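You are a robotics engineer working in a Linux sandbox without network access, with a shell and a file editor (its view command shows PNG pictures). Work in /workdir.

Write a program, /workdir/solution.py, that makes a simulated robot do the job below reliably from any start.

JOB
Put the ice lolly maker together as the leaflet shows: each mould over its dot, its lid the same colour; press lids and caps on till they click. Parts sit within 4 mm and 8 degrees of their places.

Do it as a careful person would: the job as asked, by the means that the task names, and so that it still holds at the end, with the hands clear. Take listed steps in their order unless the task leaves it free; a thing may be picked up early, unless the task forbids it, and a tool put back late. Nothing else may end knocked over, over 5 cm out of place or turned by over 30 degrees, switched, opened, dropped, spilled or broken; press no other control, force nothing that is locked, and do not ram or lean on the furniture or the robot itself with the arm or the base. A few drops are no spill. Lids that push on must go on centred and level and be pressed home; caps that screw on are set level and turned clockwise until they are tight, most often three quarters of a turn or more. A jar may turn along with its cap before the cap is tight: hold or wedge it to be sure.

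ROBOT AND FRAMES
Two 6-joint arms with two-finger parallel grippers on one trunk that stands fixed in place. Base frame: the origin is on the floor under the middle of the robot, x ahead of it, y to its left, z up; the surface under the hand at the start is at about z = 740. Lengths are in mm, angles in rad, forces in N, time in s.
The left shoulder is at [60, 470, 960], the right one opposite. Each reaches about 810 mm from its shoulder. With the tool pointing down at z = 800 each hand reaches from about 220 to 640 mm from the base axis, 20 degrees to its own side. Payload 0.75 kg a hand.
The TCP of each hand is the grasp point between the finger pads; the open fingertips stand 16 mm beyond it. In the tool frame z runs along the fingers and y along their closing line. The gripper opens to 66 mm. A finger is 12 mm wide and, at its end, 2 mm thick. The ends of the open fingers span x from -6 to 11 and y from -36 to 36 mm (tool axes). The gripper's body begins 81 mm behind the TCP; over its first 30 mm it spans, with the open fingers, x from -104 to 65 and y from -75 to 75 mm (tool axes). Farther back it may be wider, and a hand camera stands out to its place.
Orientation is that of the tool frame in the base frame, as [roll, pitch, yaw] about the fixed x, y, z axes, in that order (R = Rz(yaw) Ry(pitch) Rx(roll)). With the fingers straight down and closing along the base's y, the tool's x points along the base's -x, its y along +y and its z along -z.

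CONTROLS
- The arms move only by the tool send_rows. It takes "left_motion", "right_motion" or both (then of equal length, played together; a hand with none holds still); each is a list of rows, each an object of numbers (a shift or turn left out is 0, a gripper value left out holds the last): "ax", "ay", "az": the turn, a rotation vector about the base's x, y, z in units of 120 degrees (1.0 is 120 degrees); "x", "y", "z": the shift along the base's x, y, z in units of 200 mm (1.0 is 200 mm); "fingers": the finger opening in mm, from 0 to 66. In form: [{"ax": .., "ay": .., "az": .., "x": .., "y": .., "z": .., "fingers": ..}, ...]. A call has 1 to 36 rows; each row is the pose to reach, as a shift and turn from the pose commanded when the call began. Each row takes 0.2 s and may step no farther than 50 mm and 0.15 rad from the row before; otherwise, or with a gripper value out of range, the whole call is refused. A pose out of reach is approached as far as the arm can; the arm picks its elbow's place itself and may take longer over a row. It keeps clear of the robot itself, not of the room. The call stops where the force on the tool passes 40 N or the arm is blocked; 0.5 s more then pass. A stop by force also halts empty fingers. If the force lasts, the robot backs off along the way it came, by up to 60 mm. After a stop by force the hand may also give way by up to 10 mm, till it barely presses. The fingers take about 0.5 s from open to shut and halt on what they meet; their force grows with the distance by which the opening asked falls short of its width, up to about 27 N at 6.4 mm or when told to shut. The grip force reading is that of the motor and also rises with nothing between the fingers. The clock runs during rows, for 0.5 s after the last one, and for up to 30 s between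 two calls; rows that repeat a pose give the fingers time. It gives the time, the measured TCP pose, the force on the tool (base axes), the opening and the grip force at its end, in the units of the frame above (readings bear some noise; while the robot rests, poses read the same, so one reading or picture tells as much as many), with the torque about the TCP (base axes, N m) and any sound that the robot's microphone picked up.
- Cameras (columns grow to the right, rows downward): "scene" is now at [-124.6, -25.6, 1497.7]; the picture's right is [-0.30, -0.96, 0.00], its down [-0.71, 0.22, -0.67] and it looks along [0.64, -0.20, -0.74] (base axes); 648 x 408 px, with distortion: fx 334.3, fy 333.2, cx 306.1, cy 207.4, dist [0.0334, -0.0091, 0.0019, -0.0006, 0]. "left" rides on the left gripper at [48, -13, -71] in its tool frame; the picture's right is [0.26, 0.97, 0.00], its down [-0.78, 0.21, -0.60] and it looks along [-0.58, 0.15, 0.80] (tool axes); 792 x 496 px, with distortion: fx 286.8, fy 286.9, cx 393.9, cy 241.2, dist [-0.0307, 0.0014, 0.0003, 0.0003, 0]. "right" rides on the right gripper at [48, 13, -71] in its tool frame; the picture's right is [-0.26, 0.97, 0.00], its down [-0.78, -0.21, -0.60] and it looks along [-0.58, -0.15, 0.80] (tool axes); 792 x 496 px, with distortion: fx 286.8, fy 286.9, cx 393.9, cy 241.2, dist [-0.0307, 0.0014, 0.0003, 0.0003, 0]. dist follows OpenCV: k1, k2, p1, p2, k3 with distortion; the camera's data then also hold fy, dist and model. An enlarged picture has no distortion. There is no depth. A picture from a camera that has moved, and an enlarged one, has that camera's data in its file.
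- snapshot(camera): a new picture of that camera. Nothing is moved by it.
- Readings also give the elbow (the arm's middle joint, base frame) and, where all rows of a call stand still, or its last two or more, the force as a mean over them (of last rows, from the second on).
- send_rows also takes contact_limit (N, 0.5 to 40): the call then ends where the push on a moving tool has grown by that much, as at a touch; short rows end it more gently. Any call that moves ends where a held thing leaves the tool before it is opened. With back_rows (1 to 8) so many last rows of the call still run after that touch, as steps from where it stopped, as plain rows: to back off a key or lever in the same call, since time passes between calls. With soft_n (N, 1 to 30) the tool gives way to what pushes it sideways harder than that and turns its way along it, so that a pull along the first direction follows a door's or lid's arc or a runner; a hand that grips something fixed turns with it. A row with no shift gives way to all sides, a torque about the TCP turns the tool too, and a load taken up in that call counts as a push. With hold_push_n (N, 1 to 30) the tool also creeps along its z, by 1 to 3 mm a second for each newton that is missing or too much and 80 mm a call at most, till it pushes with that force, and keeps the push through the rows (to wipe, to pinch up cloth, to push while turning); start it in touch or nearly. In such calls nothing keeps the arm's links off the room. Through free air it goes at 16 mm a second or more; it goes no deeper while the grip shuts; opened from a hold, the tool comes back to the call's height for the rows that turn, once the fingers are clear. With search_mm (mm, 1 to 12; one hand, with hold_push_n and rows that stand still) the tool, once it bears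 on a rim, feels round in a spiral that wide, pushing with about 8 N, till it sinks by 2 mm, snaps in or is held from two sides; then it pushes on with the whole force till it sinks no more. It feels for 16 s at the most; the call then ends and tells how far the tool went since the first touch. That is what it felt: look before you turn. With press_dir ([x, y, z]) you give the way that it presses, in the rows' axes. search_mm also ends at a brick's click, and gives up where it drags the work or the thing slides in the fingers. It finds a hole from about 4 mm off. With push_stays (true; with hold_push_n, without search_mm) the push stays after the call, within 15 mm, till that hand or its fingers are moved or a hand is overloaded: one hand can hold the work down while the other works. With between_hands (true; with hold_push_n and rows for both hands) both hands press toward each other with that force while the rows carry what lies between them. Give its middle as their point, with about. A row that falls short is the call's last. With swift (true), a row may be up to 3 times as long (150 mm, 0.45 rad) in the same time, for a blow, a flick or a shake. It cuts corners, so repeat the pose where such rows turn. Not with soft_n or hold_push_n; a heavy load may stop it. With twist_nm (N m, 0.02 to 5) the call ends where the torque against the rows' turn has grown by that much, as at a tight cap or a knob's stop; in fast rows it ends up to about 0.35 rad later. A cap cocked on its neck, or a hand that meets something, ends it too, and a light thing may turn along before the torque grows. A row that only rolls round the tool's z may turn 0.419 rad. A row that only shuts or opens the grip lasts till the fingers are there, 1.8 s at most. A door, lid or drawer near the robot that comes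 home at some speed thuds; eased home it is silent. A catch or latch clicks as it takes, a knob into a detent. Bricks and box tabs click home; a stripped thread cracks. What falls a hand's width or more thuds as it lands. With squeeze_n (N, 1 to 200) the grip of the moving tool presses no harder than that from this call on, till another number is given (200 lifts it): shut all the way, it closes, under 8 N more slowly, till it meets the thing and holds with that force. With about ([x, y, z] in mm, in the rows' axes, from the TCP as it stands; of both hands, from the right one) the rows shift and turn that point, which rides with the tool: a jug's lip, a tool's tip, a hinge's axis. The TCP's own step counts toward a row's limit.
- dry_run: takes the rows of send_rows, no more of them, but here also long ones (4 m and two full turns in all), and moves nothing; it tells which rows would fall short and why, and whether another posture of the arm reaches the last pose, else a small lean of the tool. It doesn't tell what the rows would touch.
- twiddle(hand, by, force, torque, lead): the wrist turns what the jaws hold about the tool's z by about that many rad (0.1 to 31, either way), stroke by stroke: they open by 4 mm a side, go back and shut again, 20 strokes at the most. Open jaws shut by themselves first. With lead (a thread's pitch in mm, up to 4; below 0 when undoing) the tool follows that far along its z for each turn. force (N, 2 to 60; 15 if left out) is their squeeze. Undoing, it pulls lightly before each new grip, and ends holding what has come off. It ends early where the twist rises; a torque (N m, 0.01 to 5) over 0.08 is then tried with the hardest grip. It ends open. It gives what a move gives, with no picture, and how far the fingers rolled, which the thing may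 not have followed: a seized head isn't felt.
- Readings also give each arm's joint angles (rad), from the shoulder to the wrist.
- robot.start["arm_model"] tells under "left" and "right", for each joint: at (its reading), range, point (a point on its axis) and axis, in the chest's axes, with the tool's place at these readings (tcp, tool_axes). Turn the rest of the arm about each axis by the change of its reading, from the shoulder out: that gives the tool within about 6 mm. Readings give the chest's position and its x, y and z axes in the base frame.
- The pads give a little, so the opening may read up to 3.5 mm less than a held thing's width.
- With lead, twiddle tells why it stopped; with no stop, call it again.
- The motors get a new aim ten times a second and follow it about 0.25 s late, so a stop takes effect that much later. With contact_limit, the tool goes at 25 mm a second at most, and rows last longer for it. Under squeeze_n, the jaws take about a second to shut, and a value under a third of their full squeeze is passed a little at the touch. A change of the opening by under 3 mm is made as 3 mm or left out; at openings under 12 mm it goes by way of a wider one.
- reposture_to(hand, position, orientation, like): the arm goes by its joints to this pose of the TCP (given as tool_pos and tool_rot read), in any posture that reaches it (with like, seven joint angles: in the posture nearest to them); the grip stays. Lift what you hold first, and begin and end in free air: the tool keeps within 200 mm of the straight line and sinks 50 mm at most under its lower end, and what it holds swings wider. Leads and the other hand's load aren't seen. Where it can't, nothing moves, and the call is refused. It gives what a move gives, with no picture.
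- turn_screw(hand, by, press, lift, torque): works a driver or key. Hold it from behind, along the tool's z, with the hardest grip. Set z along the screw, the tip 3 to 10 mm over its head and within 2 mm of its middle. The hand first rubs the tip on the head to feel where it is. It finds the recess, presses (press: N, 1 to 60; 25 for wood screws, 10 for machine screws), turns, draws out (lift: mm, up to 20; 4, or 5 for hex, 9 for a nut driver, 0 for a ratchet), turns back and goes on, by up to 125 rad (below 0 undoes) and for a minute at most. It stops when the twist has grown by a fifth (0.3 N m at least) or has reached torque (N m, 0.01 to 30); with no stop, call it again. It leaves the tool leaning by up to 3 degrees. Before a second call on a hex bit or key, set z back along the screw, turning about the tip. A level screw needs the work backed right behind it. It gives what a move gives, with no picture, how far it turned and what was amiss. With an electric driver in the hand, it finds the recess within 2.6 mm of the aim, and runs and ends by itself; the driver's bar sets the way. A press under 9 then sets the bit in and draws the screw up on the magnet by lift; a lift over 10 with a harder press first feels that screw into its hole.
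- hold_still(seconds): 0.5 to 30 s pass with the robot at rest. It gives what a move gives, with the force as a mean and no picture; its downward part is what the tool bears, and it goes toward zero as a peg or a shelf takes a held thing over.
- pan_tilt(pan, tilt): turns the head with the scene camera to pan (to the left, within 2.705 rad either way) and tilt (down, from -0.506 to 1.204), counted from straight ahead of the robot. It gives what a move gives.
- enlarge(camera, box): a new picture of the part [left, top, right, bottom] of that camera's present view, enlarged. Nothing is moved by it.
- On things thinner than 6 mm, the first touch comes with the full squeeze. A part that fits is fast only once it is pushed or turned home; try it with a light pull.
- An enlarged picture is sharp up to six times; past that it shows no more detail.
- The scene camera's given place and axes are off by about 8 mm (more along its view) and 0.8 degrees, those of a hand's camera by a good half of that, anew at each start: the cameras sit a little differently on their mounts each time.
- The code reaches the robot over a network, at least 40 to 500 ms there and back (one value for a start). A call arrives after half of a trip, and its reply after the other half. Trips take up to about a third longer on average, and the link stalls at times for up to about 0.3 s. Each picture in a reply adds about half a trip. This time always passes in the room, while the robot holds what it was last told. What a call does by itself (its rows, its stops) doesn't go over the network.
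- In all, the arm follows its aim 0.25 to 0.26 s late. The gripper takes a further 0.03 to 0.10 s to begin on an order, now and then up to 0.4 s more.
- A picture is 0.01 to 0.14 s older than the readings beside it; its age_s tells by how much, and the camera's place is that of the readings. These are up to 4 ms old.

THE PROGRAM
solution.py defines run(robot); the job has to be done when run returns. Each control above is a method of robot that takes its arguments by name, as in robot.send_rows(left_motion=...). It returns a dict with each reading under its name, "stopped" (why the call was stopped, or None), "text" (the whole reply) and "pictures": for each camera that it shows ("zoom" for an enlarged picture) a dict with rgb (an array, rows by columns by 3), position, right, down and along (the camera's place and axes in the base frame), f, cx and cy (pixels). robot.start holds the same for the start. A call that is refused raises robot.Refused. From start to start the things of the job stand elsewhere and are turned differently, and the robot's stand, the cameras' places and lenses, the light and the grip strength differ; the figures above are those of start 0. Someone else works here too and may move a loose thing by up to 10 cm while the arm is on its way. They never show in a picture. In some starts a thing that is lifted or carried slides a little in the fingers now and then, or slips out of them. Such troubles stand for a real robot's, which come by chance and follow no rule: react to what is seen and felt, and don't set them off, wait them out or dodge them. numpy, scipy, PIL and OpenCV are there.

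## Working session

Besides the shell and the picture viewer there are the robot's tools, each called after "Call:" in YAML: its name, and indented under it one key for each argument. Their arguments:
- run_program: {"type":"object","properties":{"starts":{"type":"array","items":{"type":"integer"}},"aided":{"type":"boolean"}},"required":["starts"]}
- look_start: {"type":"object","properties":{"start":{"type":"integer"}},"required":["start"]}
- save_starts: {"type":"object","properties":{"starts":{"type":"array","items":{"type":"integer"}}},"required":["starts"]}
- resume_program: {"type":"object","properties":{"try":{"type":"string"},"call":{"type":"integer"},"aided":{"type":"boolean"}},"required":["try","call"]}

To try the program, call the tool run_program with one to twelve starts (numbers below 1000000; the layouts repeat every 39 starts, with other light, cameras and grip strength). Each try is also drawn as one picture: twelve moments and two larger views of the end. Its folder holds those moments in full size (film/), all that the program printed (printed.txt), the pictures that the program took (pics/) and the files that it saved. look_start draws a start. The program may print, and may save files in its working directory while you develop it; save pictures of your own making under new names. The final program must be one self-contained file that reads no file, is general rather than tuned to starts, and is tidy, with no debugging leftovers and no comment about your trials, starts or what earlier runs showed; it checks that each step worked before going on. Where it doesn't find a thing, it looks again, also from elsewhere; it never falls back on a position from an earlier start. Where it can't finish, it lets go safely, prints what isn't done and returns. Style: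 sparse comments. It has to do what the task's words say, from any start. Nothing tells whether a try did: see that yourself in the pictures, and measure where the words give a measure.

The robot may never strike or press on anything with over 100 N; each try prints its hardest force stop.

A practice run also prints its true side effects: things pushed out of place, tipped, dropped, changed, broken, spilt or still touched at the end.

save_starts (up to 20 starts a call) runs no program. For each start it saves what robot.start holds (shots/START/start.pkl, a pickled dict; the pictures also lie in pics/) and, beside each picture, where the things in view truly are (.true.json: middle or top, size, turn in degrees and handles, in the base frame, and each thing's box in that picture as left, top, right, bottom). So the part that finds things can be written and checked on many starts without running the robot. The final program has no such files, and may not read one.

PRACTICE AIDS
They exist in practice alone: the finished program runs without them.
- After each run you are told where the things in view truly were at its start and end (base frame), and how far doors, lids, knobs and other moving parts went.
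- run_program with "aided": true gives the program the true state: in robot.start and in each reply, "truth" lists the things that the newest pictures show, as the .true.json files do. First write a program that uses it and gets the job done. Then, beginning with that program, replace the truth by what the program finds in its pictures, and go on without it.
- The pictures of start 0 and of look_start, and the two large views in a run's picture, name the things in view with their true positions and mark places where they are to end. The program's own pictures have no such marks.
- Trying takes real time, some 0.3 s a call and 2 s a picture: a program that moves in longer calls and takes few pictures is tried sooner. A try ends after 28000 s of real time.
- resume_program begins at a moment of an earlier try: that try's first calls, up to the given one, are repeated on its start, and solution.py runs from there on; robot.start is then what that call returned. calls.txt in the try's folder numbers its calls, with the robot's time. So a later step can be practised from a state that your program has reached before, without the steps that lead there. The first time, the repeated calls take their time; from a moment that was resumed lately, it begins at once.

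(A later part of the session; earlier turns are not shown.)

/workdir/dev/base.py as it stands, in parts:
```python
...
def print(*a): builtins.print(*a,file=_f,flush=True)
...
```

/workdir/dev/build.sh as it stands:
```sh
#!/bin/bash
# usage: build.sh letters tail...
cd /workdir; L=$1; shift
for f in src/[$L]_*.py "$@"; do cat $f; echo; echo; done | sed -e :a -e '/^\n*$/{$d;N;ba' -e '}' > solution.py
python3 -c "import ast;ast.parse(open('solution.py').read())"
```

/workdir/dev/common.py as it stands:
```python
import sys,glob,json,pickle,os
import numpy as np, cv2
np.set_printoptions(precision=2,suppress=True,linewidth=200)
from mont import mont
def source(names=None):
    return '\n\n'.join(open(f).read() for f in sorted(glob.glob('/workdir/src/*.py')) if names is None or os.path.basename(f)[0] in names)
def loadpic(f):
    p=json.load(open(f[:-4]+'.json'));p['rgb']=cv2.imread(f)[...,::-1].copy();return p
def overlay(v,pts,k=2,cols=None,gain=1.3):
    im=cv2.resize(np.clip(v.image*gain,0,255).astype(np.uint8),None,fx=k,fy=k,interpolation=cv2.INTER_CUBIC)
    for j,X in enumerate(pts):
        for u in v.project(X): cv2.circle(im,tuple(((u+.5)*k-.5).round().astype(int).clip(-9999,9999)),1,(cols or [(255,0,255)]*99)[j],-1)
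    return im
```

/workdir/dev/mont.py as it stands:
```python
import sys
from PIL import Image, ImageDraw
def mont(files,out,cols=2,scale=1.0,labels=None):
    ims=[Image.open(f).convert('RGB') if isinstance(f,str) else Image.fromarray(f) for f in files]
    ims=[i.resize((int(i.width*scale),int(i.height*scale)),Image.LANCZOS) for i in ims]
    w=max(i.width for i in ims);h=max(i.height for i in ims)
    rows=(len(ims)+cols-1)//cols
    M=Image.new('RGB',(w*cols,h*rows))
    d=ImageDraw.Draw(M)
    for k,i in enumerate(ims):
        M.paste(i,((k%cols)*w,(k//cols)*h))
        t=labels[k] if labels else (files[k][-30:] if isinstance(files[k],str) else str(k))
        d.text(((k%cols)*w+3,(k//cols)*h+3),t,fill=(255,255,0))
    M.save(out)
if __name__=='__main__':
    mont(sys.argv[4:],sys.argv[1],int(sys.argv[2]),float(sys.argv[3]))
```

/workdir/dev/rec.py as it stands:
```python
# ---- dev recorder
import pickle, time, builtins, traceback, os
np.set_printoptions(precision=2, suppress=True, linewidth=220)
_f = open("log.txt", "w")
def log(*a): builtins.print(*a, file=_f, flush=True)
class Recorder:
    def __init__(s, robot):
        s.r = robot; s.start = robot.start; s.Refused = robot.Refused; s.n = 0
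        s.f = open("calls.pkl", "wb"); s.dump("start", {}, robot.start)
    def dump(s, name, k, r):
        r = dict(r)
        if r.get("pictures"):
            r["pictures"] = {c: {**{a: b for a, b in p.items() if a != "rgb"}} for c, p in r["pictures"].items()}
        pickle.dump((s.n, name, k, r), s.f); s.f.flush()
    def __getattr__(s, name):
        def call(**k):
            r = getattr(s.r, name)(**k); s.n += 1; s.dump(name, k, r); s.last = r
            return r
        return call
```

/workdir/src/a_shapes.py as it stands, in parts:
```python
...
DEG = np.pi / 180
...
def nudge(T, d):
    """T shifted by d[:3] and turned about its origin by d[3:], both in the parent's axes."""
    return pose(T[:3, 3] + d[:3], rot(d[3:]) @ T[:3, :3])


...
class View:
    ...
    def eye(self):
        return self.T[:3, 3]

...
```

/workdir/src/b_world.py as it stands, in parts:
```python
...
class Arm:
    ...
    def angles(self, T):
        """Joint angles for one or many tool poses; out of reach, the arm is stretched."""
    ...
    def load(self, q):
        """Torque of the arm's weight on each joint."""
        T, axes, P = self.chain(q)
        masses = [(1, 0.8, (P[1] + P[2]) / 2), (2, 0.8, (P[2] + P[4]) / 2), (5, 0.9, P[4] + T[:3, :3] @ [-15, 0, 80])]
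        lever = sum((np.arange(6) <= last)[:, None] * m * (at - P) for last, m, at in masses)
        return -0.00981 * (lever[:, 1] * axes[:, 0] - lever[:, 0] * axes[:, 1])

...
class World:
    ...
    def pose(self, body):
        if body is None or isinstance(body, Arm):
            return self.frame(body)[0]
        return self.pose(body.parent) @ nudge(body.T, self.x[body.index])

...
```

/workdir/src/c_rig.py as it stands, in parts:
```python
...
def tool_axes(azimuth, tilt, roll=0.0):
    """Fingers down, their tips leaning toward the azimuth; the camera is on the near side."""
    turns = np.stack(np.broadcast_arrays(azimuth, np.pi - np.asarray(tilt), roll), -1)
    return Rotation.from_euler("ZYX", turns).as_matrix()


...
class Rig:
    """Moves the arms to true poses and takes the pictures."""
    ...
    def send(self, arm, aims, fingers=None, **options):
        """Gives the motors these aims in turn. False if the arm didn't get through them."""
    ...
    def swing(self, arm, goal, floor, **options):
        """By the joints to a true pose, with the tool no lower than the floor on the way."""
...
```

Call:
run_program:
  starts: [9,3]
  aided: true

```text
start 9: the program ran to its end; ended at 79 s after 44 calls; force stops 0; side effects: none; picture: runs/007_start9/film.png
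truly, at the start (base frame, mm): lolly stand base middle [434.0, -1.0, 754.0], turned -93.0 degrees; mould plate middle [547.0, 6.0, 757.0], turned -90.0 degrees; stand post middle [497.0, -190.0, 793.0], turned -95.0 degrees; stand post middle [547.0, -194.0, 793.0], turned -95.0 degrees; red lolly mould middle [491.0, 234.0, 784.0], turned -60.0 degrees; lolly stick middle [494.0, -235.0, 795.0], turned -95.0 degrees; yellow lolly mould middle [307.0, 170.0, 784.0], turned -23.0 degrees; lolly stick middle [490.0, -280.0, 795.0], turned -95.0 degrees; green lolly mould middle [282.0, 276.0, 784.0], turned 53.0 degrees; lolly stick middle [543.0, -239.0, 795.0], turned -95.0 degrees; blue lolly mould middle [287.0, 86.0, 784.0], turned -87.0 degrees; lolly stick middle [540.0, -284.0, 795.0], turned -95.0 degrees; post cap middle [321.0, -72.0, 748.0], turned -63.0 degrees; post cap middle [420.0, -178.0, 748.0], turned -165.0 degrees; red mould lid middle [524.0, -353.0, 750.0], turned -57.0 degrees; yellow mould lid middle [409.0, -288.0, 750.0], turned 73.0 degrees
truly, at the end (base frame, mm): lolly stand base middle [434.0, -1.0, 754.0], turned -93.0 degrees; mould plate middle [547.0, 6.0, 757.0], turned -90.0 degrees; stand post middle [497.0, -190.0, 793.0], turned -95.0 degrees; stand post middle [547.0, -194.0, 793.0], turned -95.0 degrees; red lolly mould middle [491.0, 234.0, 784.0], turned -60.0 degrees; lolly stick middle [494.0, -235.0, 795.0], turned -95.0 degrees; yellow lolly mould middle [307.0, 170.0, 784.0], turned -23.0 degrees; lolly stick middle [490.0, -280.0, 795.0], turned -95.0 degrees; green lolly mould middle [282.0, 276.0, 784.0], turned 53.0 degrees; lolly stick middle [543.0, -239.0, 795.0], turned -95.0 degrees; blue lolly mould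 middle [287.0, 86.0, 784.0], turned -87.0 degrees; lolly stick middle [540.0, -284.0, 795.0], turned -95.0 degrees; post cap middle [321.0, -72.0, 748.0], turned -63.0 degrees; post cap middle [420.0, -178.0, 748.0], turned -165.0 degrees; red mould lid middle [524.0, -353.0, 750.0], turned -57.0 degrees; yellow mould lid middle [409.0, -288.0, 750.0], turned 73.0 degrees

start 3: the program ran to its end; ended at 87 s after 44 calls; force stops 0; side effects: none; picture: runs/007_start3/film.png
truly, at the start (base frame, mm): lolly stand base middle [487.0, -124.0, 754.0], turned -91.0 degrees; mould plate middle [599.0, -110.0, 757.0], turned -88.0 degrees; stand post middle [500.0, -300.0, 793.0], turned -85.0 degrees; stand post middle [549.0, -296.0, 793.0], turned -85.0 degrees; red lolly mould middle [417.0, 86.0, 784.0], turned 9.0 degrees; lolly stick middle [504.0, -345.0, 795.0], turned -85.0 degrees; yellow lolly mould middle [684.0, 65.0, 784.0], turned -6.0 degrees; lolly stick middle [508.0, -390.0, 795.0], turned -85.0 degrees; green lolly mould middle [680.0, 196.0, 784.0], turned 152.0 degrees; lolly stick middle [554.0, -340.0, 795.0], turned -85.0 degrees; blue lolly mould middle [539.0, 186.0, 784.0], turned -5.0 degrees; lolly stick middle [558.0, -385.0, 795.0], turned -85.0 degrees; post cap middle [369.0, -225.0, 748.0], turned 132.0 degrees; post cap middle [303.0, -124.0, 748.0], turned 73.0 degrees; red mould lid middle [362.0, -426.0, 750.0], turned 7.0 degrees; yellow mould lid middle [617.0, -457.0, 750.0], turned -21.0 degrees
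truly, at the end (base frame, mm): lolly stand base middle [487.0, -124.0, 754.0], turned -91.0 degrees; mould plate middle [599.0, -110.0, 757.0], turned -88.0 degrees; stand post middle [500.0, -300.0, 793.0], turned -85.0 degrees; stand post middle [549.0, -296.0, 793.0], turned -85.0 degrees; red lolly mould middle [417.0, 86.0, 784.0], turned 9.0 degrees; lolly stick middle [504.0, -345.0, 795.0], turned -85.0 degrees; yellow lolly mould middle [684.0, 65.0, 784.0], turned -6.0 degrees; lolly stick middle [508.0, -390.0, 795.0], turned -85.0 degrees; green lolly mould middle [680.0, 196.0, 784.0], turned 152.0 degrees; lolly stick middle [554.0, -340.0, 795.0], turned -85.0 degrees; blue lolly mould middle [539.0, 186.0, 784.0], turned -5.0 degrees; lolly stick middle [558.0, -385.0, 795.0], turned -85.0 degrees; post cap middle [369.0, -225.0, 748.0], turned 132.0 degrees; post cap middle [303.0, -124.0, 748.0], turned 73.0 degrees; red mould lid middle [362.0, -426.0, 750.0], turned 7.0 degrees; yellow mould lid middle [617.0, -457.0, 750.0], turned -21.0 degrees
```

```bash
cd /workdir; cat runs/007_start9/log.txt; head -18 runs/007_start3/log.txt; ls runs/007_start9/pics; head -20 runs/007_start9/calls.txt | cut -c1-150; python3 - <<'E'
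import pickle,cv2,numpy as np
ims=[pickle.load(open(f'runs/007_start{s}/mosaic.pkl','rb'))['image'] for s in(9,3)]
import sys;sys.path.insert(0,'dev')
from mont import mont
mont(ims,'v/a.png',1,.8)
E
```

```text
left True [-2.4  0.1  5.8] 5.5
right True [-0.5 -0.6  6.5] 11.0
(794, 1840, 3) 10
left True [ 2.1  0.7 -8.4] 20.5
   [3, 0, 0] [ 0.  -0.8  2.4] [-0.73 -0.55 -0.12] [ 3.7  13.28  8.    3.    5.    3.  ] [ 6.4 -8.5 -2.1]
   [0, 3, 0] [-1.2  4.  -3.1] [ 0.96  0.65 -0.15] [ 3.12 12.69  8.    3.    2.79  1.89] [ 1.2 -0.6  2.7]
   [-3, 0, 0] [-1.  -1.   0.2] [-0.04  0.   -0.15] [ 2.58 12.68  8.    3.    2.49  1.55] [ 8.4 -9.3 -0.5]
   [0, -3, -5] [-1.8  1.  -0.8] [-0.1   0.2   0.05] [ 2.58 13.43  8.    3.    2.49  1.55] [ 0.3 -2.1  4.9]
   [0, 0, -5] [-0.6  0.9 -2.8] [ 0.54  0.33 -0.11] [ 2.58 13.43  8.    3.    2.49  1.55] [-1.   2.   2.1]
   [0, 0, 5] [ 0.7 -0.6  1.9] [ 0.03 -0.28 -0.05] [ 2.58 13.23  8.    3.    1.68  1.55] [-0.3  0.5 -6.3]
left True [-1.  -0.2 -1.6] 33.1
   [3, 0, 0] [-1.2  0.2 -1.2] [ 0.21  0.41 -0.25] [ 2.49 13.23  7.61  2.99  1.68  1.47] [-7.5  6.1  0.9]
   [0, 3, 0] [1.4 0.4 0.7] [-0.15 -0.23  0.11] [ 2.05 13.09  7.66  2.65  1.68  0.93] [11.1 -7.6 -2. ]
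   [-3, 0, 0] [ 0.7 -0.6  1. ] [-0.1   0.01 -0.11] [ 2.18 13.09  7.66  2.65  1.68  1.33] [10.8 -7.1 -4.1]
   [0, -3, -5] [-2.3  1.5 -1.5] [ 0.32  0.44 -0.14] [ 2.18 13.25  7.66  2.65  1.68  1.33] [0.7 0.8 3. ]
   [0, 0, -5] [0.3 0.  0.1] [-0.02 -0.31  0.1 ] [ 2.18 13.25  7.66  2.65  1.68  1.33] [ 2.5 -1.2  4.9]
   [0, 0, 5] [-0.3  0.5 -0.8] [ 0.08 -0.01 -0.08] [ 2.18 13.3   8.06  2.6   1.93  1.7 ] [-0.4 -0.3 -7. ]
right True [ 3.7 -2.7 -8.1] 52.2
   [3, 0, 0] [-0.3  0.   2.8] [-0.08  0.05  0.14] [ 3.7  14.46  8.    2.67  3.18  3.  ] [ 1.8  1.1 -5.7]
   [0, 3, 0] [-0.3 -0.5 -1.7] [-0.06  0.21  0.16] [ 3.7  14.11  8.    2.67  2.85  3.  ] [-4.5 -6.8  1.8]
   [-3, 0, 0] [-1.5 -0.3  0.2] [-0.05 -0.08  0.13] [ 3.7  13.44  7.15  2.67  2.85  3.  ] [ 7.4  9.4 -0.9]
   [0, -3, -5] [ 0.8 -0.4 -0.8] [ 0.1  0.2 -0.4] [ 3.09 13.08  7.15  1.96  2.85  2.95] [-0.3  0.7  3.9]
   [0, 0, -5] [-0.1 -0.4 -0.3] [ 0.14  0.15 -0.28] [ 3.4  13.08  7.15  2.58  2.85  2.95] [0.4 0.2 5.3]
   [0, 0, 5] [1.  1.3 1.2] [-0.   -0.49  0.37] [ 3.4  13.05  6.41  2.58  3.1   2.95] [ 2.2  2.7 -5.6]
right True [-2.9  0.7 -1. ] 64.3
   [3, 0, 0] [ 0.9 -0.8 -0.1] [ 0.07 -0.1   0.05] [ 3.4  13.05  6.34  3.07  3.1   3.73] [-5.7 -3.4  0.9]
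   [0, 3, 0] [ 0.9 -0.6 -0.6] [-0.09 -0.28  0.07] [ 3.4  13.05  6.34  3.07  3.1   3.73] [-7.9 -5.5  0.1]
   [-3, 0, 0] [0.2 0.3 0.5] [ 0.14  0.15 -0.28] [ 3.4  13.05  6.58  2.66  3.1   3.73] [ 9.5  5.6 -2. ]
   [0, -3, -5] [ 0.  -0.   0.7] [-0.14  0.    0.19] [ 3.46 13.03  6.58  2.66  3.1   3.89] [0.9 0.4 3.5]
   [0, 0, -5] [-0.1 -0.5 -0.5] [-0.3   0.05  0.08] [ 3.46 13.03  6.58  2.66  3.1   3.89] [0.3 0.6 4.2]
   [0, 0, 5] [0.4 0.5 1.8] [ 0.58 -0.18 -0.21] [ 3.46 12.22  7.09  2.66  3.86  4.9 ] [ 1.8  1.8 -7.1]
left True [-1.3  0.6  7.5] 7.3
right True [-1.8 -0.2  4.2] 12.2
(789, 1831, 3) 10
left True [ 0.6  2.2 -7.9] 23.5
   [3, 0, 0] [-0.1 -0.5  1.9] [-0.27 -0.18 -0.04] [ 3.74 14.22  8.    2.93  5.    2.77] [ 0.5 -2.6 -4.7]
   [0, 3, 0] [-1.2  0.6 -0.2] [ 0.04  0.08 -0.03] [ 3.74 14.22  7.24  2.93  5.    2.77] [ 6.8 -9.3 -1.6]
   [-3, 0, 0] [-0.4 -0.7  0.6] [-0.01  0.13 -0.04] [ 3.58 14.22  7.24  2.93  5.    2.92] [  8.  -10.2  -1.3]
   [0, -3, -5] [ 0.   1.  -1.8] [0.29 0.4  0.08] [ 3.58 13.44  7.24  3.24  5.    2.92] [ 1.7 -1.8  3.7]
   [0, 0, -5] [-0.7  0.3 -0.9] [0.09 0.34 0.18] [ 3.58 13.44  7.24  3.24  5.    2.92] [ 1.5 -0.7  4.5]
   [0, 0, 5] [-1.1 -0.8  0.1] [ 0.25 -0.1  -0.15] [ 3.58 13.63  6.86  3.24  4.1   2.92] [-0.3 -0.2 -6.8]
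left True [-0.9 -1.  -0.9] 37.1
   [3, 0, 0] [-1.2  0.6 -1.7] [-0.03  0.19 -0.18] [ 3.69 13.63  7.67  4.34  4.1   4.46] [-4.5  3.3  0.3]
   [0, 3, 0] [0.8 0.8 1.3] [-0.13 -0.33  0.16] [ 3.39 12.83  7.67  4.34  4.1   4.46] [11.2 -7.6 -3.3]
   [-3, 0, 0] [ 0.  -0.6  0.1] [ 0.23 -0.13  0.17] [ 2.69 12.83  7.67  4.34  4.1   4.46] [ 9.5 -5.9 -3.1]
   [0, -3, -5] [ 0.2  1.6 -0.5] [ 0.08 -0.23 -0.27] [ 2.69 13.14  7.67  4.34  4.1   2.48] [ 3.1 -1.6  4.3]
   [0, 0, -5] [-2.2  0.3 -1.8] [ 0.27  0.16 -0.24] [ 2.69 13.14  7.67  4.34  4.1   2.48] [0.  0.6 2.8]
   [0, 0, 5] [-0.7  2.  -1.6] [0.26 0.64 0.06] [ 1.88 13.63  7.67  4.06  2.    2.24] [-0.4 -0.7 -7.5]
right True [ 1.4 -0.9 -7.4] 57.9
000_left.json
000_left.png
000_right.json
000_right.png
000_scene.json
000_scene.png
006_scene.json
006_scene.png
007_zoom.json
007_zoom.png
008_zoom.json
008_zoom.png
009_zoom.json
009_zoom.png
010_zoom.json
010_zoom.png
011_zoom.json
011_zoom.png
012_zoom.json
012_zoom.png
022_left.json
022_left.png
032_left.json
032_left.png
044_right.json
044_right.png
054_right.json
054_right.png
1 5.5 s send_rows
2 11.0 s send_rows
3 12.3 s pan_tilt
4 12.6 s snapshot
5 12.9 s enlarge
6 13.2 s enlarge
7 13.6 s enlarge
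8 13.9 s enlarge
9 14.2 s enlarge
10 14.5 s enlarge
11 20.5 s send_rows
12 22.0 s send_rows
13 23.2 s send_rows
14 24.7 s send_rows
15 26.2 s send_rows
16 27.3 s send_rows
17 28.8 s send_rows
18 29.0 s snapshot
19 33.1 s send_rows
20 34.6 s send_rows
```

View /workdir/v/a.png

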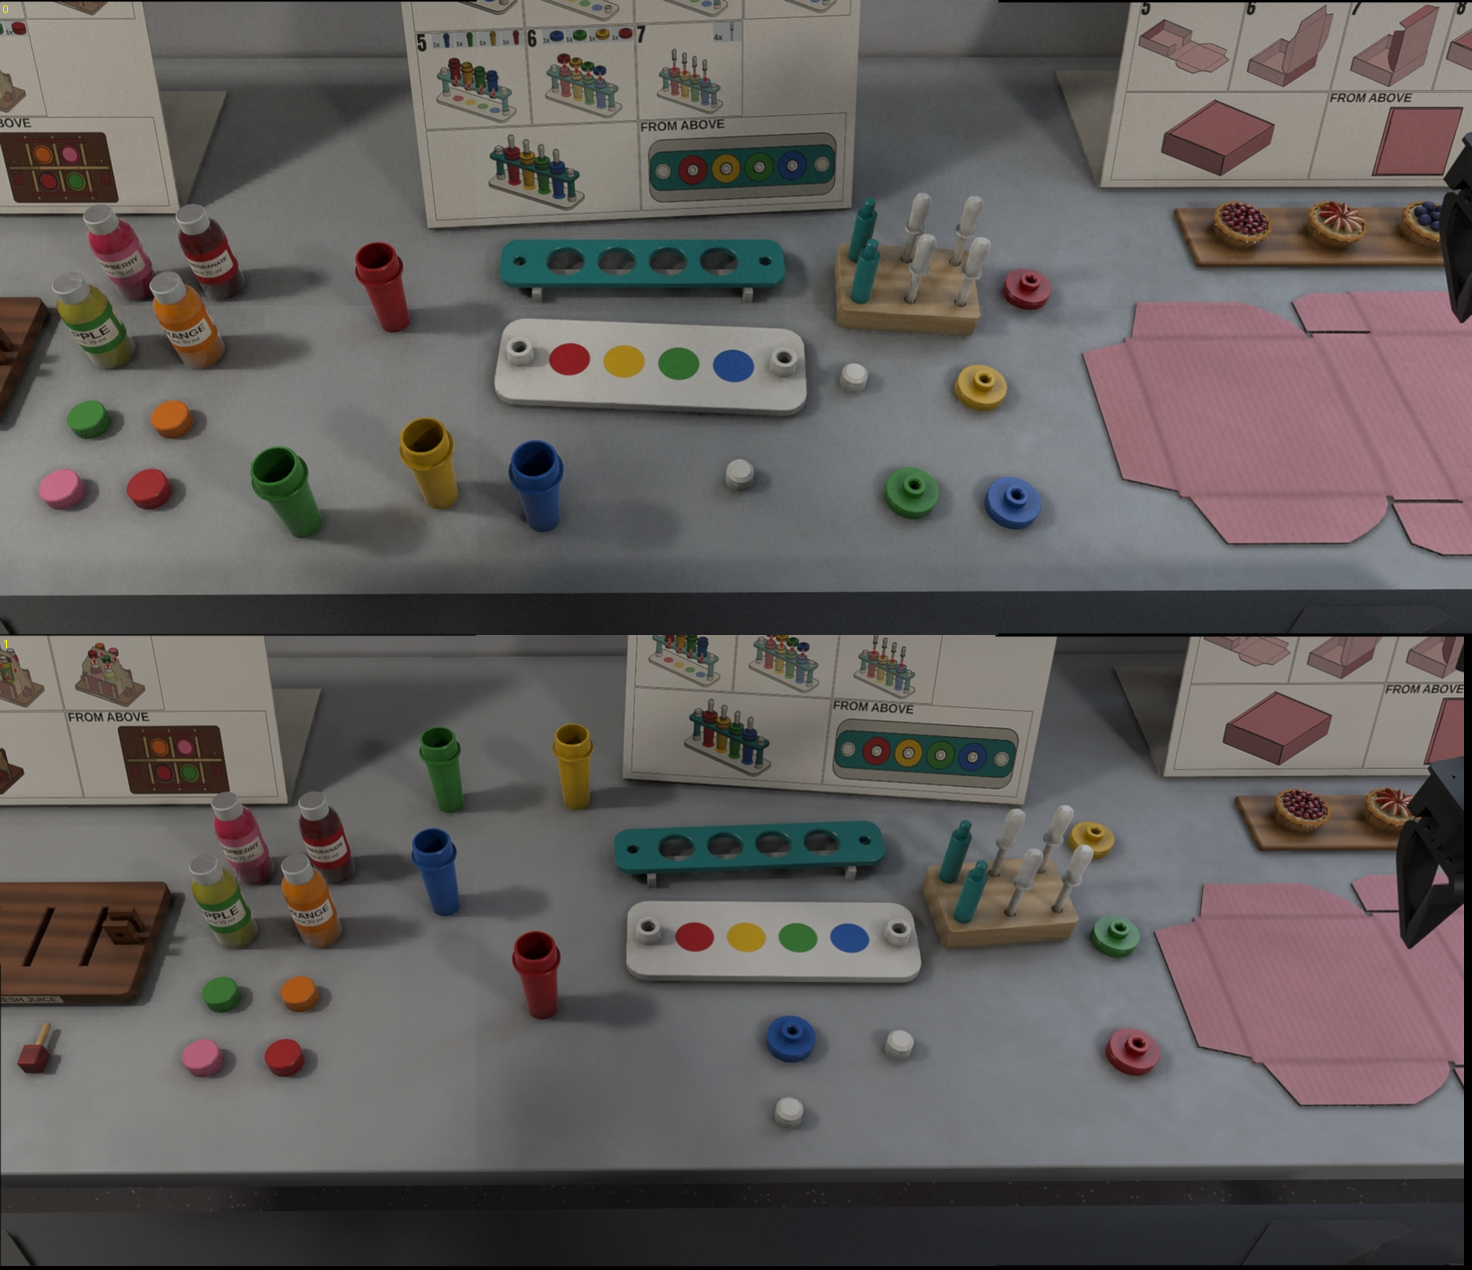

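```bash
cd /workdir && cat >> dev/common.py <<'E'
def calls(run):
    f=open(run+'/calls.pkl','rb');out=[]
    while True:
        try: out.append(pickle.load(f))
        except EOFError: return out
E
cat > dev/servo.py <<'E'
from common import *
exec(source('abc'))
np.set_printoptions(precision=1,suppress=True,linewidth=200,formatter={'float':lambda x:f'{x:6.1f}'})
def toolpose(s,a): return pose(s[a+'_tool_pos'],Rotation.from_euler('xyz',s[a+'_tool_rot']).as_matrix())
C=calls(sys.argv[1]);w=World()
for arm in w.arms:
    a=arm.name;T=toolpose(C[0][3],a);print(a,C[0][3][a+'_tool_rot']);q0=arm.angles(T);T[:3,:3]=tool_axes(0,0);qc0=arm.angles(T)
    for n,name,k,r in C[1:]:
        rows=k.get(a+'_motion')
        if not rows: continue
        x=rows[-1];T=nudge(T,np.r_[[x[c]*200 for c in'xyz'],[x[c]*120*DEG for c in('ax','ay','az')]])
        q=arm.angles(toolpose(r,a));qj=np.delete(r[a+'_joint angles'],2);qc=arm.angles(T)
        print(n,len(rows),'dcmd',((qc-qc0)*1e3).clip(-99,99),'dq',((q-q0)*1e3).clip(-99,99),'e',(qc-q)*1e3);q0=q;qc0=qc
E
python3 dev/servo.py runs/007_start9
```

```text
left [3.129, -0.012, 3.138]
1 24 dcmd [ -99.0  -99.0   99.0   12.0   99.0  -99.0] dq [ -99.0  -99.0   99.0   12.6   99.0  -99.0] e [  -4.9   -7.6   22.4    0.8  -20.2   -2.4]
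11 25 dcmd [  99.0   99.0  -99.0  -55.4  -99.0   99.0] dq [  99.0   99.0  -99.0  -52.6  -99.0   99.0] e [   2.9    0.6    4.0   -1.9  -30.7    3.7]
12 4 dcmd [  -0.0  -49.4   16.5    0.0   -2.3   -0.0] dq [   0.9  -29.7    8.8   -1.7  -17.7    1.1] e [   2.0  -19.2   11.7   -0.2  -15.2    2.6]
13 2 dcmd [ -12.1   29.3   10.3   -0.0   20.3   -9.2] dq [  -8.9    6.0    6.8    0.5   22.9  -10.5] e [  -1.2    4.2   15.2   -0.7  -17.9    4.0]
14 4 dcmd [  15.6  -33.8    3.3   -0.5  -18.9   15.5] dq [  12.3   -9.0    3.4   -0.6  -14.8   13.3] e [   2.0  -20.7   15.1   -0.7  -22.0    6.2]
15 4 dcmd [   1.5   38.7    0.2   -0.1  -10.5    3.3] dq [   1.8    9.3    8.0    2.4  -15.9    5.0] e [   1.8    8.7    7.3   -3.2  -16.7    4.4]
16 2 dcmd [  -0.0   10.8    0.0   -4.6  -11.3    0.0] dq [  -0.0   17.3   -0.8   -5.5   -6.2   -0.4] e [   1.8    2.3    8.1   -2.2  -21.8    4.8]
17 4 dcmd [   0.0  -39.3  -17.3    0.0   13.8    0.0] dq [   1.3  -14.1  -12.9   -3.6   13.5    3.1] e [   0.5  -22.9    3.7    1.3  -21.6    1.6]
19 16 dcmd [ -99.0   55.3   99.0   99.0  -99.0  -99.0] dq [ -99.0   28.1   99.0   99.0  -99.0  -99.0] e [  -2.6    4.3   14.5   10.5  -21.3   -9.4]
20 4 dcmd [   7.9    0.3  -21.7  -32.7   -9.6   18.8] dq [   3.4    2.1   -7.9  -26.5   -2.9   16.2] e [   2.0    2.5    0.7    4.2  -28.0   -6.9]
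21 2 dcmd [ -11.4  -31.8   23.5    9.8   -7.5  -10.5] dq [  -9.1   -8.4    8.3    5.3  -10.8  -10.3] e [  -0.4  -20.8   15.9    8.7  -24.6   -7.0]
22 2 dcmd [  11.0   -6.2   10.7   -0.3    0.1    8.1] dq [   6.1   -5.2    6.1   -0.2    2.4    3.7] e [   4.5  -21.8   20.6    8.6  -26.9   -2.6]
23 4 dcmd [   7.2   38.6    3.8    2.5  -17.9   -0.2] dq [   7.1   11.5    9.0    0.1  -12.0    2.5] e [   4.6    5.3   15.3   10.9  -32.8   -5.3]
24 2 dcmd [   0.0   10.0    1.4   10.3  -19.6  -11.5] dq [   1.3    8.0    4.2    7.4  -26.3   -8.7] e [   3.4    7.2   12.5   13.8  -26.1   -8.1]
25 2 dcmd [  -4.3  -33.4  -21.7  -11.4   23.7   11.3] dq [  -1.4   -6.8   -6.8   -5.6   19.1    5.8] e [   0.5  -19.3   -2.4    8.1  -21.5   -2.6]
27 24 dcmd [ -99.0  -99.0   99.0  -99.0   99.0   99.0] dq [ -99.0  -99.0   99.0  -99.0   99.0   99.0] e [  -3.4  -11.7   27.0   -4.9  -19.8    9.2]
right [3.129, -0.016, 3.136]
2 24 dcmd [  99.0  -99.0   99.0  -11.7   99.0   99.0] dq [  99.0  -99.0   99.0  -14.7   99.0   99.0] e [   4.8  -19.2   33.0    2.7  -25.7   -2.0]
28 24 dcmd [  99.0   99.0  -99.0  -36.7  -99.0   99.0] dq [  99.0   99.0  -99.0  -32.8  -99.0   99.0] e [   7.5    5.4    0.3   -1.3  -25.7   -1.9]
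29 4 dcmd [   3.3  -42.9   -8.7    8.2   17.0    0.2] dq [   4.2  -16.4  -14.1    4.3   17.5   -2.2] e [   6.6  -21.1    5.7    2.6  -26.2    0.5]
30 2 dcmd [   4.0   39.3   -4.8   -0.1  -13.3    7.3] dq [   2.5   12.3   -1.9    2.3   -8.8    1.7] e [   8.1    5.9    2.8    0.2  -30.7    6.2]
31 2 dcmd [   7.6  -35.6   21.0   -8.2    0.1   12.5] dq [  10.6  -11.3   10.1   -6.8   -1.5   13.9] e [   5.1  -18.4   13.7   -1.2  -29.1    4.8]
32 4 dcmd [ -15.0   29.6   14.6    7.9  -18.8   -9.6] dq [ -11.1    4.9   14.3    6.2  -18.6   -3.7] e [   1.2    6.3   14.0    0.5  -29.3   -1.2]
33 2 dcmd [   9.5    4.5    8.9   -8.1  -14.2   -0.1] dq [   1.7    3.7   11.1   -0.6  -15.8    0.6] e [   9.0    7.1   11.7   -7.0  -27.7   -1.9]
34 4 dcmd [   1.7  -30.8  -25.3   -2.8   22.2   -2.7] dq [   4.5   -5.2  -15.1  -10.3   15.3   -3.5] e [   6.2  -18.5    1.6    0.5  -20.9   -1.1]
36 16 dcmd [ -99.0   52.0   99.0   99.0  -99.0  -99.0] dq [ -99.0   23.1   99.0   99.0  -99.0  -99.0] e [  -0.6   10.5   11.0   17.5  -29.8  -25.3]
37 4 dcmd [  -1.6    2.9  -19.8  -25.1  -12.0    8.9] dq [  -4.6    2.9   -7.4  -17.0  -14.6   -1.2] e [   2.5   10.5   -1.4    9.4  -27.2  -15.1]
38 2 dcmd [  13.2    4.5   -7.8   -6.7   -0.1   16.0] dq [   8.6    5.2   -6.7   -8.8   -3.3   12.9] e [   7.0    9.8   -2.6   11.5  -24.0  -12.1]
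39 2 dcmd [   5.5  -33.6   21.9    8.6   -0.2    5.9] dq [   4.8   -7.7    8.0    5.1    1.0    9.5] e [   7.7  -16.2   11.4   15.0  -25.2  -15.7]
40 4 dcmd [ -12.8   29.2   15.3    8.6  -15.0  -31.2] dq [  -5.5    3.5   12.1    4.2  -10.0  -21.5] e [   0.4    9.5   14.5   19.4  -30.2  -25.3]
41 4 dcmd [   0.1    9.3    9.2   10.8  -18.6  -10.2] dq [   0.3   10.4    7.7    4.0  -15.6   -5.9] e [   0.1    8.5   16.0   26.1  -33.2  -29.7]
42 4 dcmd [  -0.5  -35.8  -17.3   -1.0   15.1   11.7] dq [  -2.7  -14.6   -1.2   12.2    5.0   -2.8] e [   2.3  -12.7   -0.0   12.9  -23.2  -15.2]
44 24 dcmd [ -99.0  -99.0   99.0  -99.0   99.0   99.0] dq [ -99.0  -99.0   99.0  -99.0   99.0   99.0] e [   3.5  -18.2   31.1   -3.8  -25.0    8.0]
```

```bash
cd /workdir && cat > dev/e2.py <<'E'
def run(robot):
    robot=Recorder(robot);w=World();rig=Rig(robot,w);arm=w.arms[1]
    np.set_printoptions(formatter={'float':lambda x:f'{x:5.1f}'})
    rig.swing(arm,pose([400,-170,900],tool_axes(50*DEG,20*DEG)),900)
    aim=arm.q+arm.slack
    for j,s in((0,3),(1,7),(2,5),(4,4)):
        q0=arm.q.copy();a0=aim.copy();p0=np.array(robot.last['right_tool_pos']);j0=np.delete(robot.last['right_joint angles'],2)
        for d in [1]*4+[-1]*8+[1]*6:
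            arm.slack=aim-arm.q;aim=aim+np.eye(6)[j]*d*s/1000;rig.send(arm,[aim])
            log(j+1,f'{(aim-a0)[j]*1e3:5.0f}',(arm.q-q0)*1e3,(np.delete(robot.last['right_joint angles'],2)-j0)*1e3,np.array(robot.last['right_tool_pos'])-p0)
E
dev/build.sh abc dev/rec.py dev/e2.py
```

```text
(no output)
```

Call:
run_program:
  starts: [0]
  aided: true

```text
start 0: the program ran to its end; ended at 89 s after 73 calls; force stops 0; side effects: none; picture: runs/008_start0/film.png
truly, at the start (base frame, mm): lolly stand base middle [404.0, -16.0, 754.0], turned -83.0 degrees; mould plate middle [536.0, -10.0, 757.0], turned -85.0 degrees; stand post middle [445.0, -245.0, 793.0], turned -97.0 degrees; stand post middle [495.0, -251.0, 793.0], turned -97.0 degrees; red lolly mould middle [439.0, 203.0, 784.0], turned -131.0 degrees; lolly stick middle [439.0, -289.0, 795.0], turned -97.0 degrees; yellow lolly mould middle [298.0, 44.0, 784.0], turned 167.0 degrees; lolly stick middle [434.0, -334.0, 795.0], turned -97.0 degrees; green lolly mould middle [512.0, 207.0, 784.0], turned 94.0 degrees; lolly stick middle [489.0, -296.0, 795.0], turned -97.0 degrees; blue lolly mould middle [307.0, 220.0, 784.0], turned -66.0 degrees; lolly stick middle [483.0, -340.0, 795.0], turned -97.0 degrees; post cap middle [307.0, -62.0, 748.0], turned -80.0 degrees; post cap middle [258.0, 150.0, 748.0], turned -128.0 degrees; red mould lid middle [278.0, -342.0, 750.0], turned -144.0 degrees; yellow mould lid middle [595.0, -358.0, 750.0], turned 102.0 degrees
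truly, at the end (base frame, mm): lolly stand base middle [404.0, -16.0, 754.0], turned -83.0 degrees; mould plate middle [536.0, -10.0, 757.0], turned -85.0 degrees; stand post middle [445.0, -245.0, 793.0], turned -97.0 degrees; stand post middle [495.0, -251.0, 793.0], turned -97.0 degrees; red lolly mould middle [439.0, 203.0, 784.0], turned -131.0 degrees; lolly stick middle [439.0, -289.0, 795.0], turned -97.0 degrees; yellow lolly mould middle [298.0, 44.0, 784.0], turned 167.0 degrees; lolly stick middle [434.0, -334.0, 795.0], turned -97.0 degrees; green lolly mould middle [512.0, 207.0, 784.0], turned 94.0 degrees; lolly stick middle [489.0, -296.0, 795.0], turned -97.0 degrees; blue lolly mould middle [307.0, 220.0, 784.0], turned -66.0 degrees; lolly stick middle [483.0, -340.0, 795.0], turned -97.0 degrees; post cap middle [307.0, -62.0, 748.0], turned -80.0 degrees; post cap middle [258.0, 150.0, 748.0], turned -128.0 degrees; red mould lid middle [278.0, -342.0, 750.0], turned -144.0 degrees; yellow mould lid middle [595.0, -358.0, 750.0], turned 102.0 degrees
```

```bash
cd /workdir && cat runs/008_start0/log.txt 2>/dev/null || (ls runs; cat $(ls -d runs/* | tail -1)/log.txt)
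```

```text
1     3 [ -0.8   0.5  -0.7   9.8  -1.0 -15.7] [  0.0  -2.0   0.0   9.0  -3.0 -14.0] [ -0.2   1.0   0.2]
1     6 [ -0.0  -0.4   0.2   5.0  -1.9  -8.6] [  0.0  -2.0   0.0   7.0  -3.0 -10.0] [ -0.1   0.7   0.3]
1     9 [  0.5  -0.7   0.3   5.7  -1.5 -13.2] [  0.0  -2.0   1.0   5.0  -3.0 -14.0] [ -0.4   0.9   0.4]
1    12 [  3.7  -1.8   2.6   6.2  -3.7 -13.5] [  4.0  -2.0   1.0   5.0  -3.0 -14.0] [ -1.6   1.8   0.3]
1     9 [  3.4  -1.9   2.0   6.8  -1.8 -16.1] [  4.0  -3.0   1.0   5.0  -3.0 -14.0] [ -1.7   1.7   0.4]
1     6 [  2.8  -2.5   2.5   5.6  -2.0 -13.0] [  4.0  -3.0   1.0   3.0  -3.0 -10.0] [ -1.5   1.3   0.5]
1     3 [  1.0  -4.3   4.3   5.9  -2.9 -13.1] [  2.0  -3.0   1.0   3.0  -3.0 -10.0] [ -1.2   0.5   0.8]
1     0 [ -0.9  -3.9   3.1   3.4  -1.5 -12.8] [  0.0  -3.0   1.0   3.0  -3.0 -12.0] [ -0.4  -0.3   0.9]
1    -3 [ -3.9  -3.7   3.1   3.3  -2.7 -11.9] [ -3.0  -5.0   1.0   3.0  -3.0 -10.0] [  0.7  -1.2   0.9]
1    -6 [ -5.5  -3.7   2.4   3.1  -1.0 -12.2] [ -5.0  -5.0   1.0   3.0  -3.0 -10.0] [  1.1  -1.8   1.0]
1    -9 [ -8.6  -5.3   4.5   2.6  -3.8  -9.1] [ -8.0  -5.0   3.0   2.0  -3.0 -10.0] [  2.0  -3.0   1.2]
1   -12 [-13.3  -5.0   3.6   3.8  -3.0 -12.6] [-12.0  -5.0   3.0   2.0  -3.0 -10.0] [  3.4  -4.4   1.3]
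1    -9 [-13.5  -5.1   3.0   3.8  -2.2 -12.7] [-12.0  -5.0   3.0   2.0  -3.0 -10.0] [  3.5  -4.4   1.5]
1    -6 [-11.7  -5.3   3.0   1.4  -2.5  -6.4] [-10.0  -5.0   1.0   0.0  -3.0  -5.0] [  3.2  -4.0   1.6]
1    -3 [ -8.0  -5.2   3.2  -0.3  -3.2  -1.6] [ -7.0  -7.0   1.0  -2.0  -3.0   0.0] [  2.3  -2.9   1.5]
1     0 [ -5.5  -6.2   3.4  -2.2  -2.7  -2.5] [ -5.0  -7.0   3.0  -2.0  -3.0  -3.0] [  1.6  -2.3   1.8]
1     3 [ -3.0  -6.1   2.6  -2.5  -2.0  -1.7] [ -3.0  -7.0   3.0  -2.0  -3.0  -3.0] [  1.0  -1.4   2.0]
1     6 [ -2.8  -7.2   4.0   7.1  -2.6 -11.6] [ -3.0  -7.0   3.0   9.0  -3.0 -16.0] [  0.0  -0.5   2.2]
2     7 [ -0.4  -0.2   0.5   3.5  -1.7  -5.0] [  0.0   0.0   0.0   1.0   0.0   0.0] [  0.0   0.3   0.1]
2    14 [  3.1   0.7  -1.1  -3.3   1.9   4.6] [  3.0   0.0  -2.0  -6.0   1.0   9.0] [ -0.7   0.7  -0.1]
2    21 [  2.1   3.2  -0.6  -1.2  -3.9   1.7] [  3.0   2.0   0.0  -6.0  -6.0   9.0] [  0.1   1.0  -1.0]
2    28 [  4.6   9.7   0.7  -5.5  -4.5   8.7] [  5.0   9.0   0.0  -7.0  -6.0  14.0] [ -0.9   0.9  -4.4]
2    21 [  4.6   9.7   1.8  -1.0   0.6  -1.3] [  5.0   9.0   0.0  -4.0   1.0   4.0] [ -2.3   0.6  -5.0]
2    14 [  4.4  10.1   0.8  -0.4   3.4  -1.9] [  5.0   9.0   0.0  -4.0   3.0   4.0] [ -2.5   0.5  -5.0]
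2     7 [  4.6   9.5   1.7  -1.3  -2.3  -1.1] [  5.0   9.0   0.0  -4.0  -2.0   4.0] [ -1.8   0.9  -4.7]
2     0 [  4.6   8.1   0.0   2.0  -0.7  -3.4] [  5.0   7.0   0.0   0.0  -2.0   2.0] [ -1.8   1.5  -3.6]
2    -7 [  4.5   1.2   0.9   0.1  -2.1  -2.6] [  5.0   0.0   0.0  -2.0  -2.0   2.0] [ -1.3   1.5  -0.7]
2   -14 [  4.2  -1.7  -0.1  -2.0   5.7  -0.9] [  5.0  -2.0   0.0  -4.0   5.0   4.0] [ -1.9   0.7   0.4]
2   -21 [  4.8 -12.3  -0.5  -2.1   2.3  -3.4] [  5.0 -12.0   0.0  -2.0   1.0   0.0] [ -1.0   1.7   5.5]
2   -28 [  4.4 -21.8  -2.0  -1.1   1.3   0.9] [  5.0 -24.0   0.0  -2.0   0.0   4.0] [  0.0   2.4  10.4]
2   -21 [  4.1 -22.7  -0.7   0.7  -2.9  -0.8] [  5.0 -24.0   0.0  -2.0  -2.0   4.0] [  0.3   2.7  10.7]
2   -14 [  4.4 -22.5  -1.7   0.6  -0.1  -2.3] [  5.0 -24.0   0.0   0.0  -2.0   2.0] [  0.0   2.7  10.7]
2    -7 [  4.5 -22.6  -1.1  -2.2  -1.0  -3.0] [  5.0 -24.0   0.0  -4.0  -2.0   0.0] [  0.2   2.4  10.6]
2     0 [  4.1 -18.0  -0.0   4.2  -0.5  -8.5] [  5.0 -19.0   0.0   1.0  -2.0  -3.0] [ -0.7   2.5   8.2]
2     7 [  4.8  -9.9   0.4   0.4   0.4   1.1] [  5.0 -10.0   0.0   0.0   0.0   4.0] [ -1.2   1.9   4.3]
2    14 [  4.5  -5.5   0.3   0.3  -1.9   0.5] [  5.0  -7.0   0.0   0.0  -2.0   4.0] [ -0.9   1.9   2.5]
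3     5 [ -0.1   3.6   0.9  -0.6   2.5   0.1] [  0.0   5.0   0.0  -2.0   3.0   0.0] [ -0.7  -0.7  -2.1]
3    10 [  0.1   3.4   7.7  -1.2   1.9  -1.5] [  0.0   5.0   7.0   0.0   3.0  -2.0] [ -2.4  -2.1  -4.2]
3    15 [  0.4   4.1  16.9  -3.7  -5.3  -1.1] [  0.0   5.0  16.0  -4.0  -4.0  -2.0] [ -3.6  -3.5  -7.0]
3    20 [ -1.0   4.1  20.9   5.3  -3.7 -10.4] [  0.0   5.0  21.0   1.0  -4.0  -7.0] [ -5.2  -4.1  -8.3]
3    15 [ -1.2   4.3  20.9   5.5   3.5 -10.5] [  0.0   5.0  21.0   1.0   3.0  -7.0] [ -6.3  -4.9  -8.8]
3    10 [ -1.1   4.7  19.9  -7.1   2.6   5.8] [  0.0   5.0  19.0  -9.0   3.0   9.0] [ -5.0  -5.9  -8.8]
3     5 [ -1.0   4.1  13.0  -0.5   4.2   3.2] [  0.0   5.0  12.0  -4.0   3.0   5.0] [ -3.9  -3.8  -6.3]
3     0 [ -0.9   4.9  11.8  -1.6  -0.8   4.1] [  0.0   5.0  12.0  -2.0   0.0   5.0] [ -2.8  -3.1  -6.0]
3    -5 [  0.6   3.9   3.5  -3.0  -1.0   7.1] [  0.0   5.0   2.0  -4.0   0.0   5.0] [ -0.9  -0.9  -2.9]
3   -10 [  1.2   6.1  -4.8 -11.5   3.8  14.6] [  0.0   7.0  -3.0 -11.0   3.0  12.0] [  0.9  -0.4  -1.6]
3   -15 [  1.0   5.9  -9.8   2.4   4.5  -4.3] [  0.0   7.0  -9.0   1.0   3.0  -5.0] [  1.1   2.0   0.3]
3   -20 [  0.7   7.2 -16.7  -8.9   5.0  12.8] [  2.0   9.0 -17.0 -11.0   5.0  14.0] [  3.7   2.1   1.8]
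3   -15 [  0.4   8.1 -18.3  -3.5   4.7   0.0] [  2.0   9.0 -17.0  -6.0   3.0   3.0] [  3.8   2.9   2.0]
3   -10 [  0.5   7.9 -10.4  -2.0  -2.9  -2.6] [  2.0   9.0 -10.0  -6.0  -4.0   0.0] [  2.8   2.2   0.0]
3    -5 [  1.5   7.8 -10.0  -0.8  -1.0  -1.6] [  2.0   9.0 -10.0  -2.0   0.0  -2.0] [  2.0   2.4  -0.2]
3     0 [  1.2   8.4  -0.9   2.0  -1.0  -5.6] [  2.0   9.0   0.0   1.0  -2.0  -5.0] [ -0.5   0.6  -3.4]
3     5 [  1.5   8.2   2.4  -6.1  -0.5   7.3] [  2.0   9.0   3.0  -7.0  -2.0   7.0] [ -0.9  -0.9  -4.5]
3    10 [  0.7   8.0   5.8  -0.5   0.3   2.1] [  2.0   9.0   7.0  -2.0   0.0   3.0] [ -2.1  -1.4  -5.5]
5     4 [ -0.2   0.7   3.8  -1.1   2.5  -1.4] [  0.0   0.0   5.0  -2.0   2.0   0.0] [ -1.3  -1.3  -1.7]
5     8 [  0.0   0.2   4.8  -3.4   3.7   0.5] [  0.0   0.0   5.0  -4.0   3.0   0.0] [ -1.6  -1.8  -1.9]
5    12 [  0.0   0.1   5.5  -0.1  13.0  -3.7] [  0.0   0.0   5.0   0.0  14.0  -3.0] [ -3.5  -2.6  -2.6]
5    16 [  0.0   0.1   5.5  -0.1  13.0  -3.7] [  0.0   0.0   5.0   0.0  14.0  -3.0] [ -3.5  -2.6  -2.6]
5    12 [ -0.0  -0.1   6.2  -0.0  12.5  -3.8] [ -2.0   0.0   5.0   0.0  14.0  -3.0] [ -3.6  -2.7  -2.7]
5     8 [ -0.2   0.1   5.9   0.0  12.7  -4.0] [ -2.0   0.0   5.0   0.0  14.0  -3.0] [ -3.5  -2.7  -2.7]
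5     4 [ -0.2  -0.1   6.0  -5.5  10.8  -2.7] [ -2.0   0.0   3.0  -5.0  12.0  -3.0] [ -2.8  -3.1  -2.6]
5     0 [  0.4   0.6   5.3  -1.8   5.2  -2.3] [ -2.0   0.0   3.0   0.0   5.0  -3.0] [ -2.2  -1.8  -2.3]
5    -4 [  0.2   0.8   5.0  -1.8   5.3  -2.5] [ -2.0   0.0   3.0   0.0   5.0  -3.0] [ -2.1  -1.8  -2.3]
5    -8 [ -0.3   0.7   5.3  -0.7  -8.1  -6.9] [ -2.0   0.0   3.0   0.0  -7.0  -7.0] [  0.0  -0.5  -1.5]
5   -12 [ -0.3   0.8   5.4  -0.7  -8.4  -6.9] [ -2.0   0.0   3.0   0.0  -7.0  -7.0] [  0.0  -0.5  -1.6]
5   -16 [ -0.5   0.9   5.0  -0.7  -8.0  -7.1] [ -2.0   2.0   3.0   0.0  -7.0  -7.0] [  0.1  -0.5  -1.5]
5   -12 [ -0.5   0.9   5.0  -0.7  -8.0  -7.1] [ -2.0   2.0   3.0   0.0  -7.0  -7.0] [  0.1  -0.5  -1.5]
5    -8 [ -0.4   1.3   4.4  -0.7  -7.8  -7.0] [ -2.0   2.0   3.0   0.0  -7.0  -7.0] [  0.2  -0.4  -1.5]
5    -4 [ -0.5   1.0   5.1  -0.6  -8.3  -7.1] [ -2.0   2.0   3.0   0.0  -7.0  -7.0] [  0.1  -0.5  -1.6]
5     0 [ -0.6   1.0   6.5   1.4   0.1  -7.7] [ -2.0   2.0   5.0   2.0   0.0  -7.0] [ -1.7  -1.5  -2.5]
5     4 [ -0.4   0.9   6.9   1.3  -0.4  -7.5] [ -2.0   2.0   5.0   2.0   0.0  -7.0] [ -1.8  -1.5  -2.6]
5     8 [ -0.4   0.5   7.4  -1.7   4.2  -6.1] [ -2.0   2.0   5.0  -2.0   5.0  -7.0] [ -2.4  -2.4  -2.9]
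```

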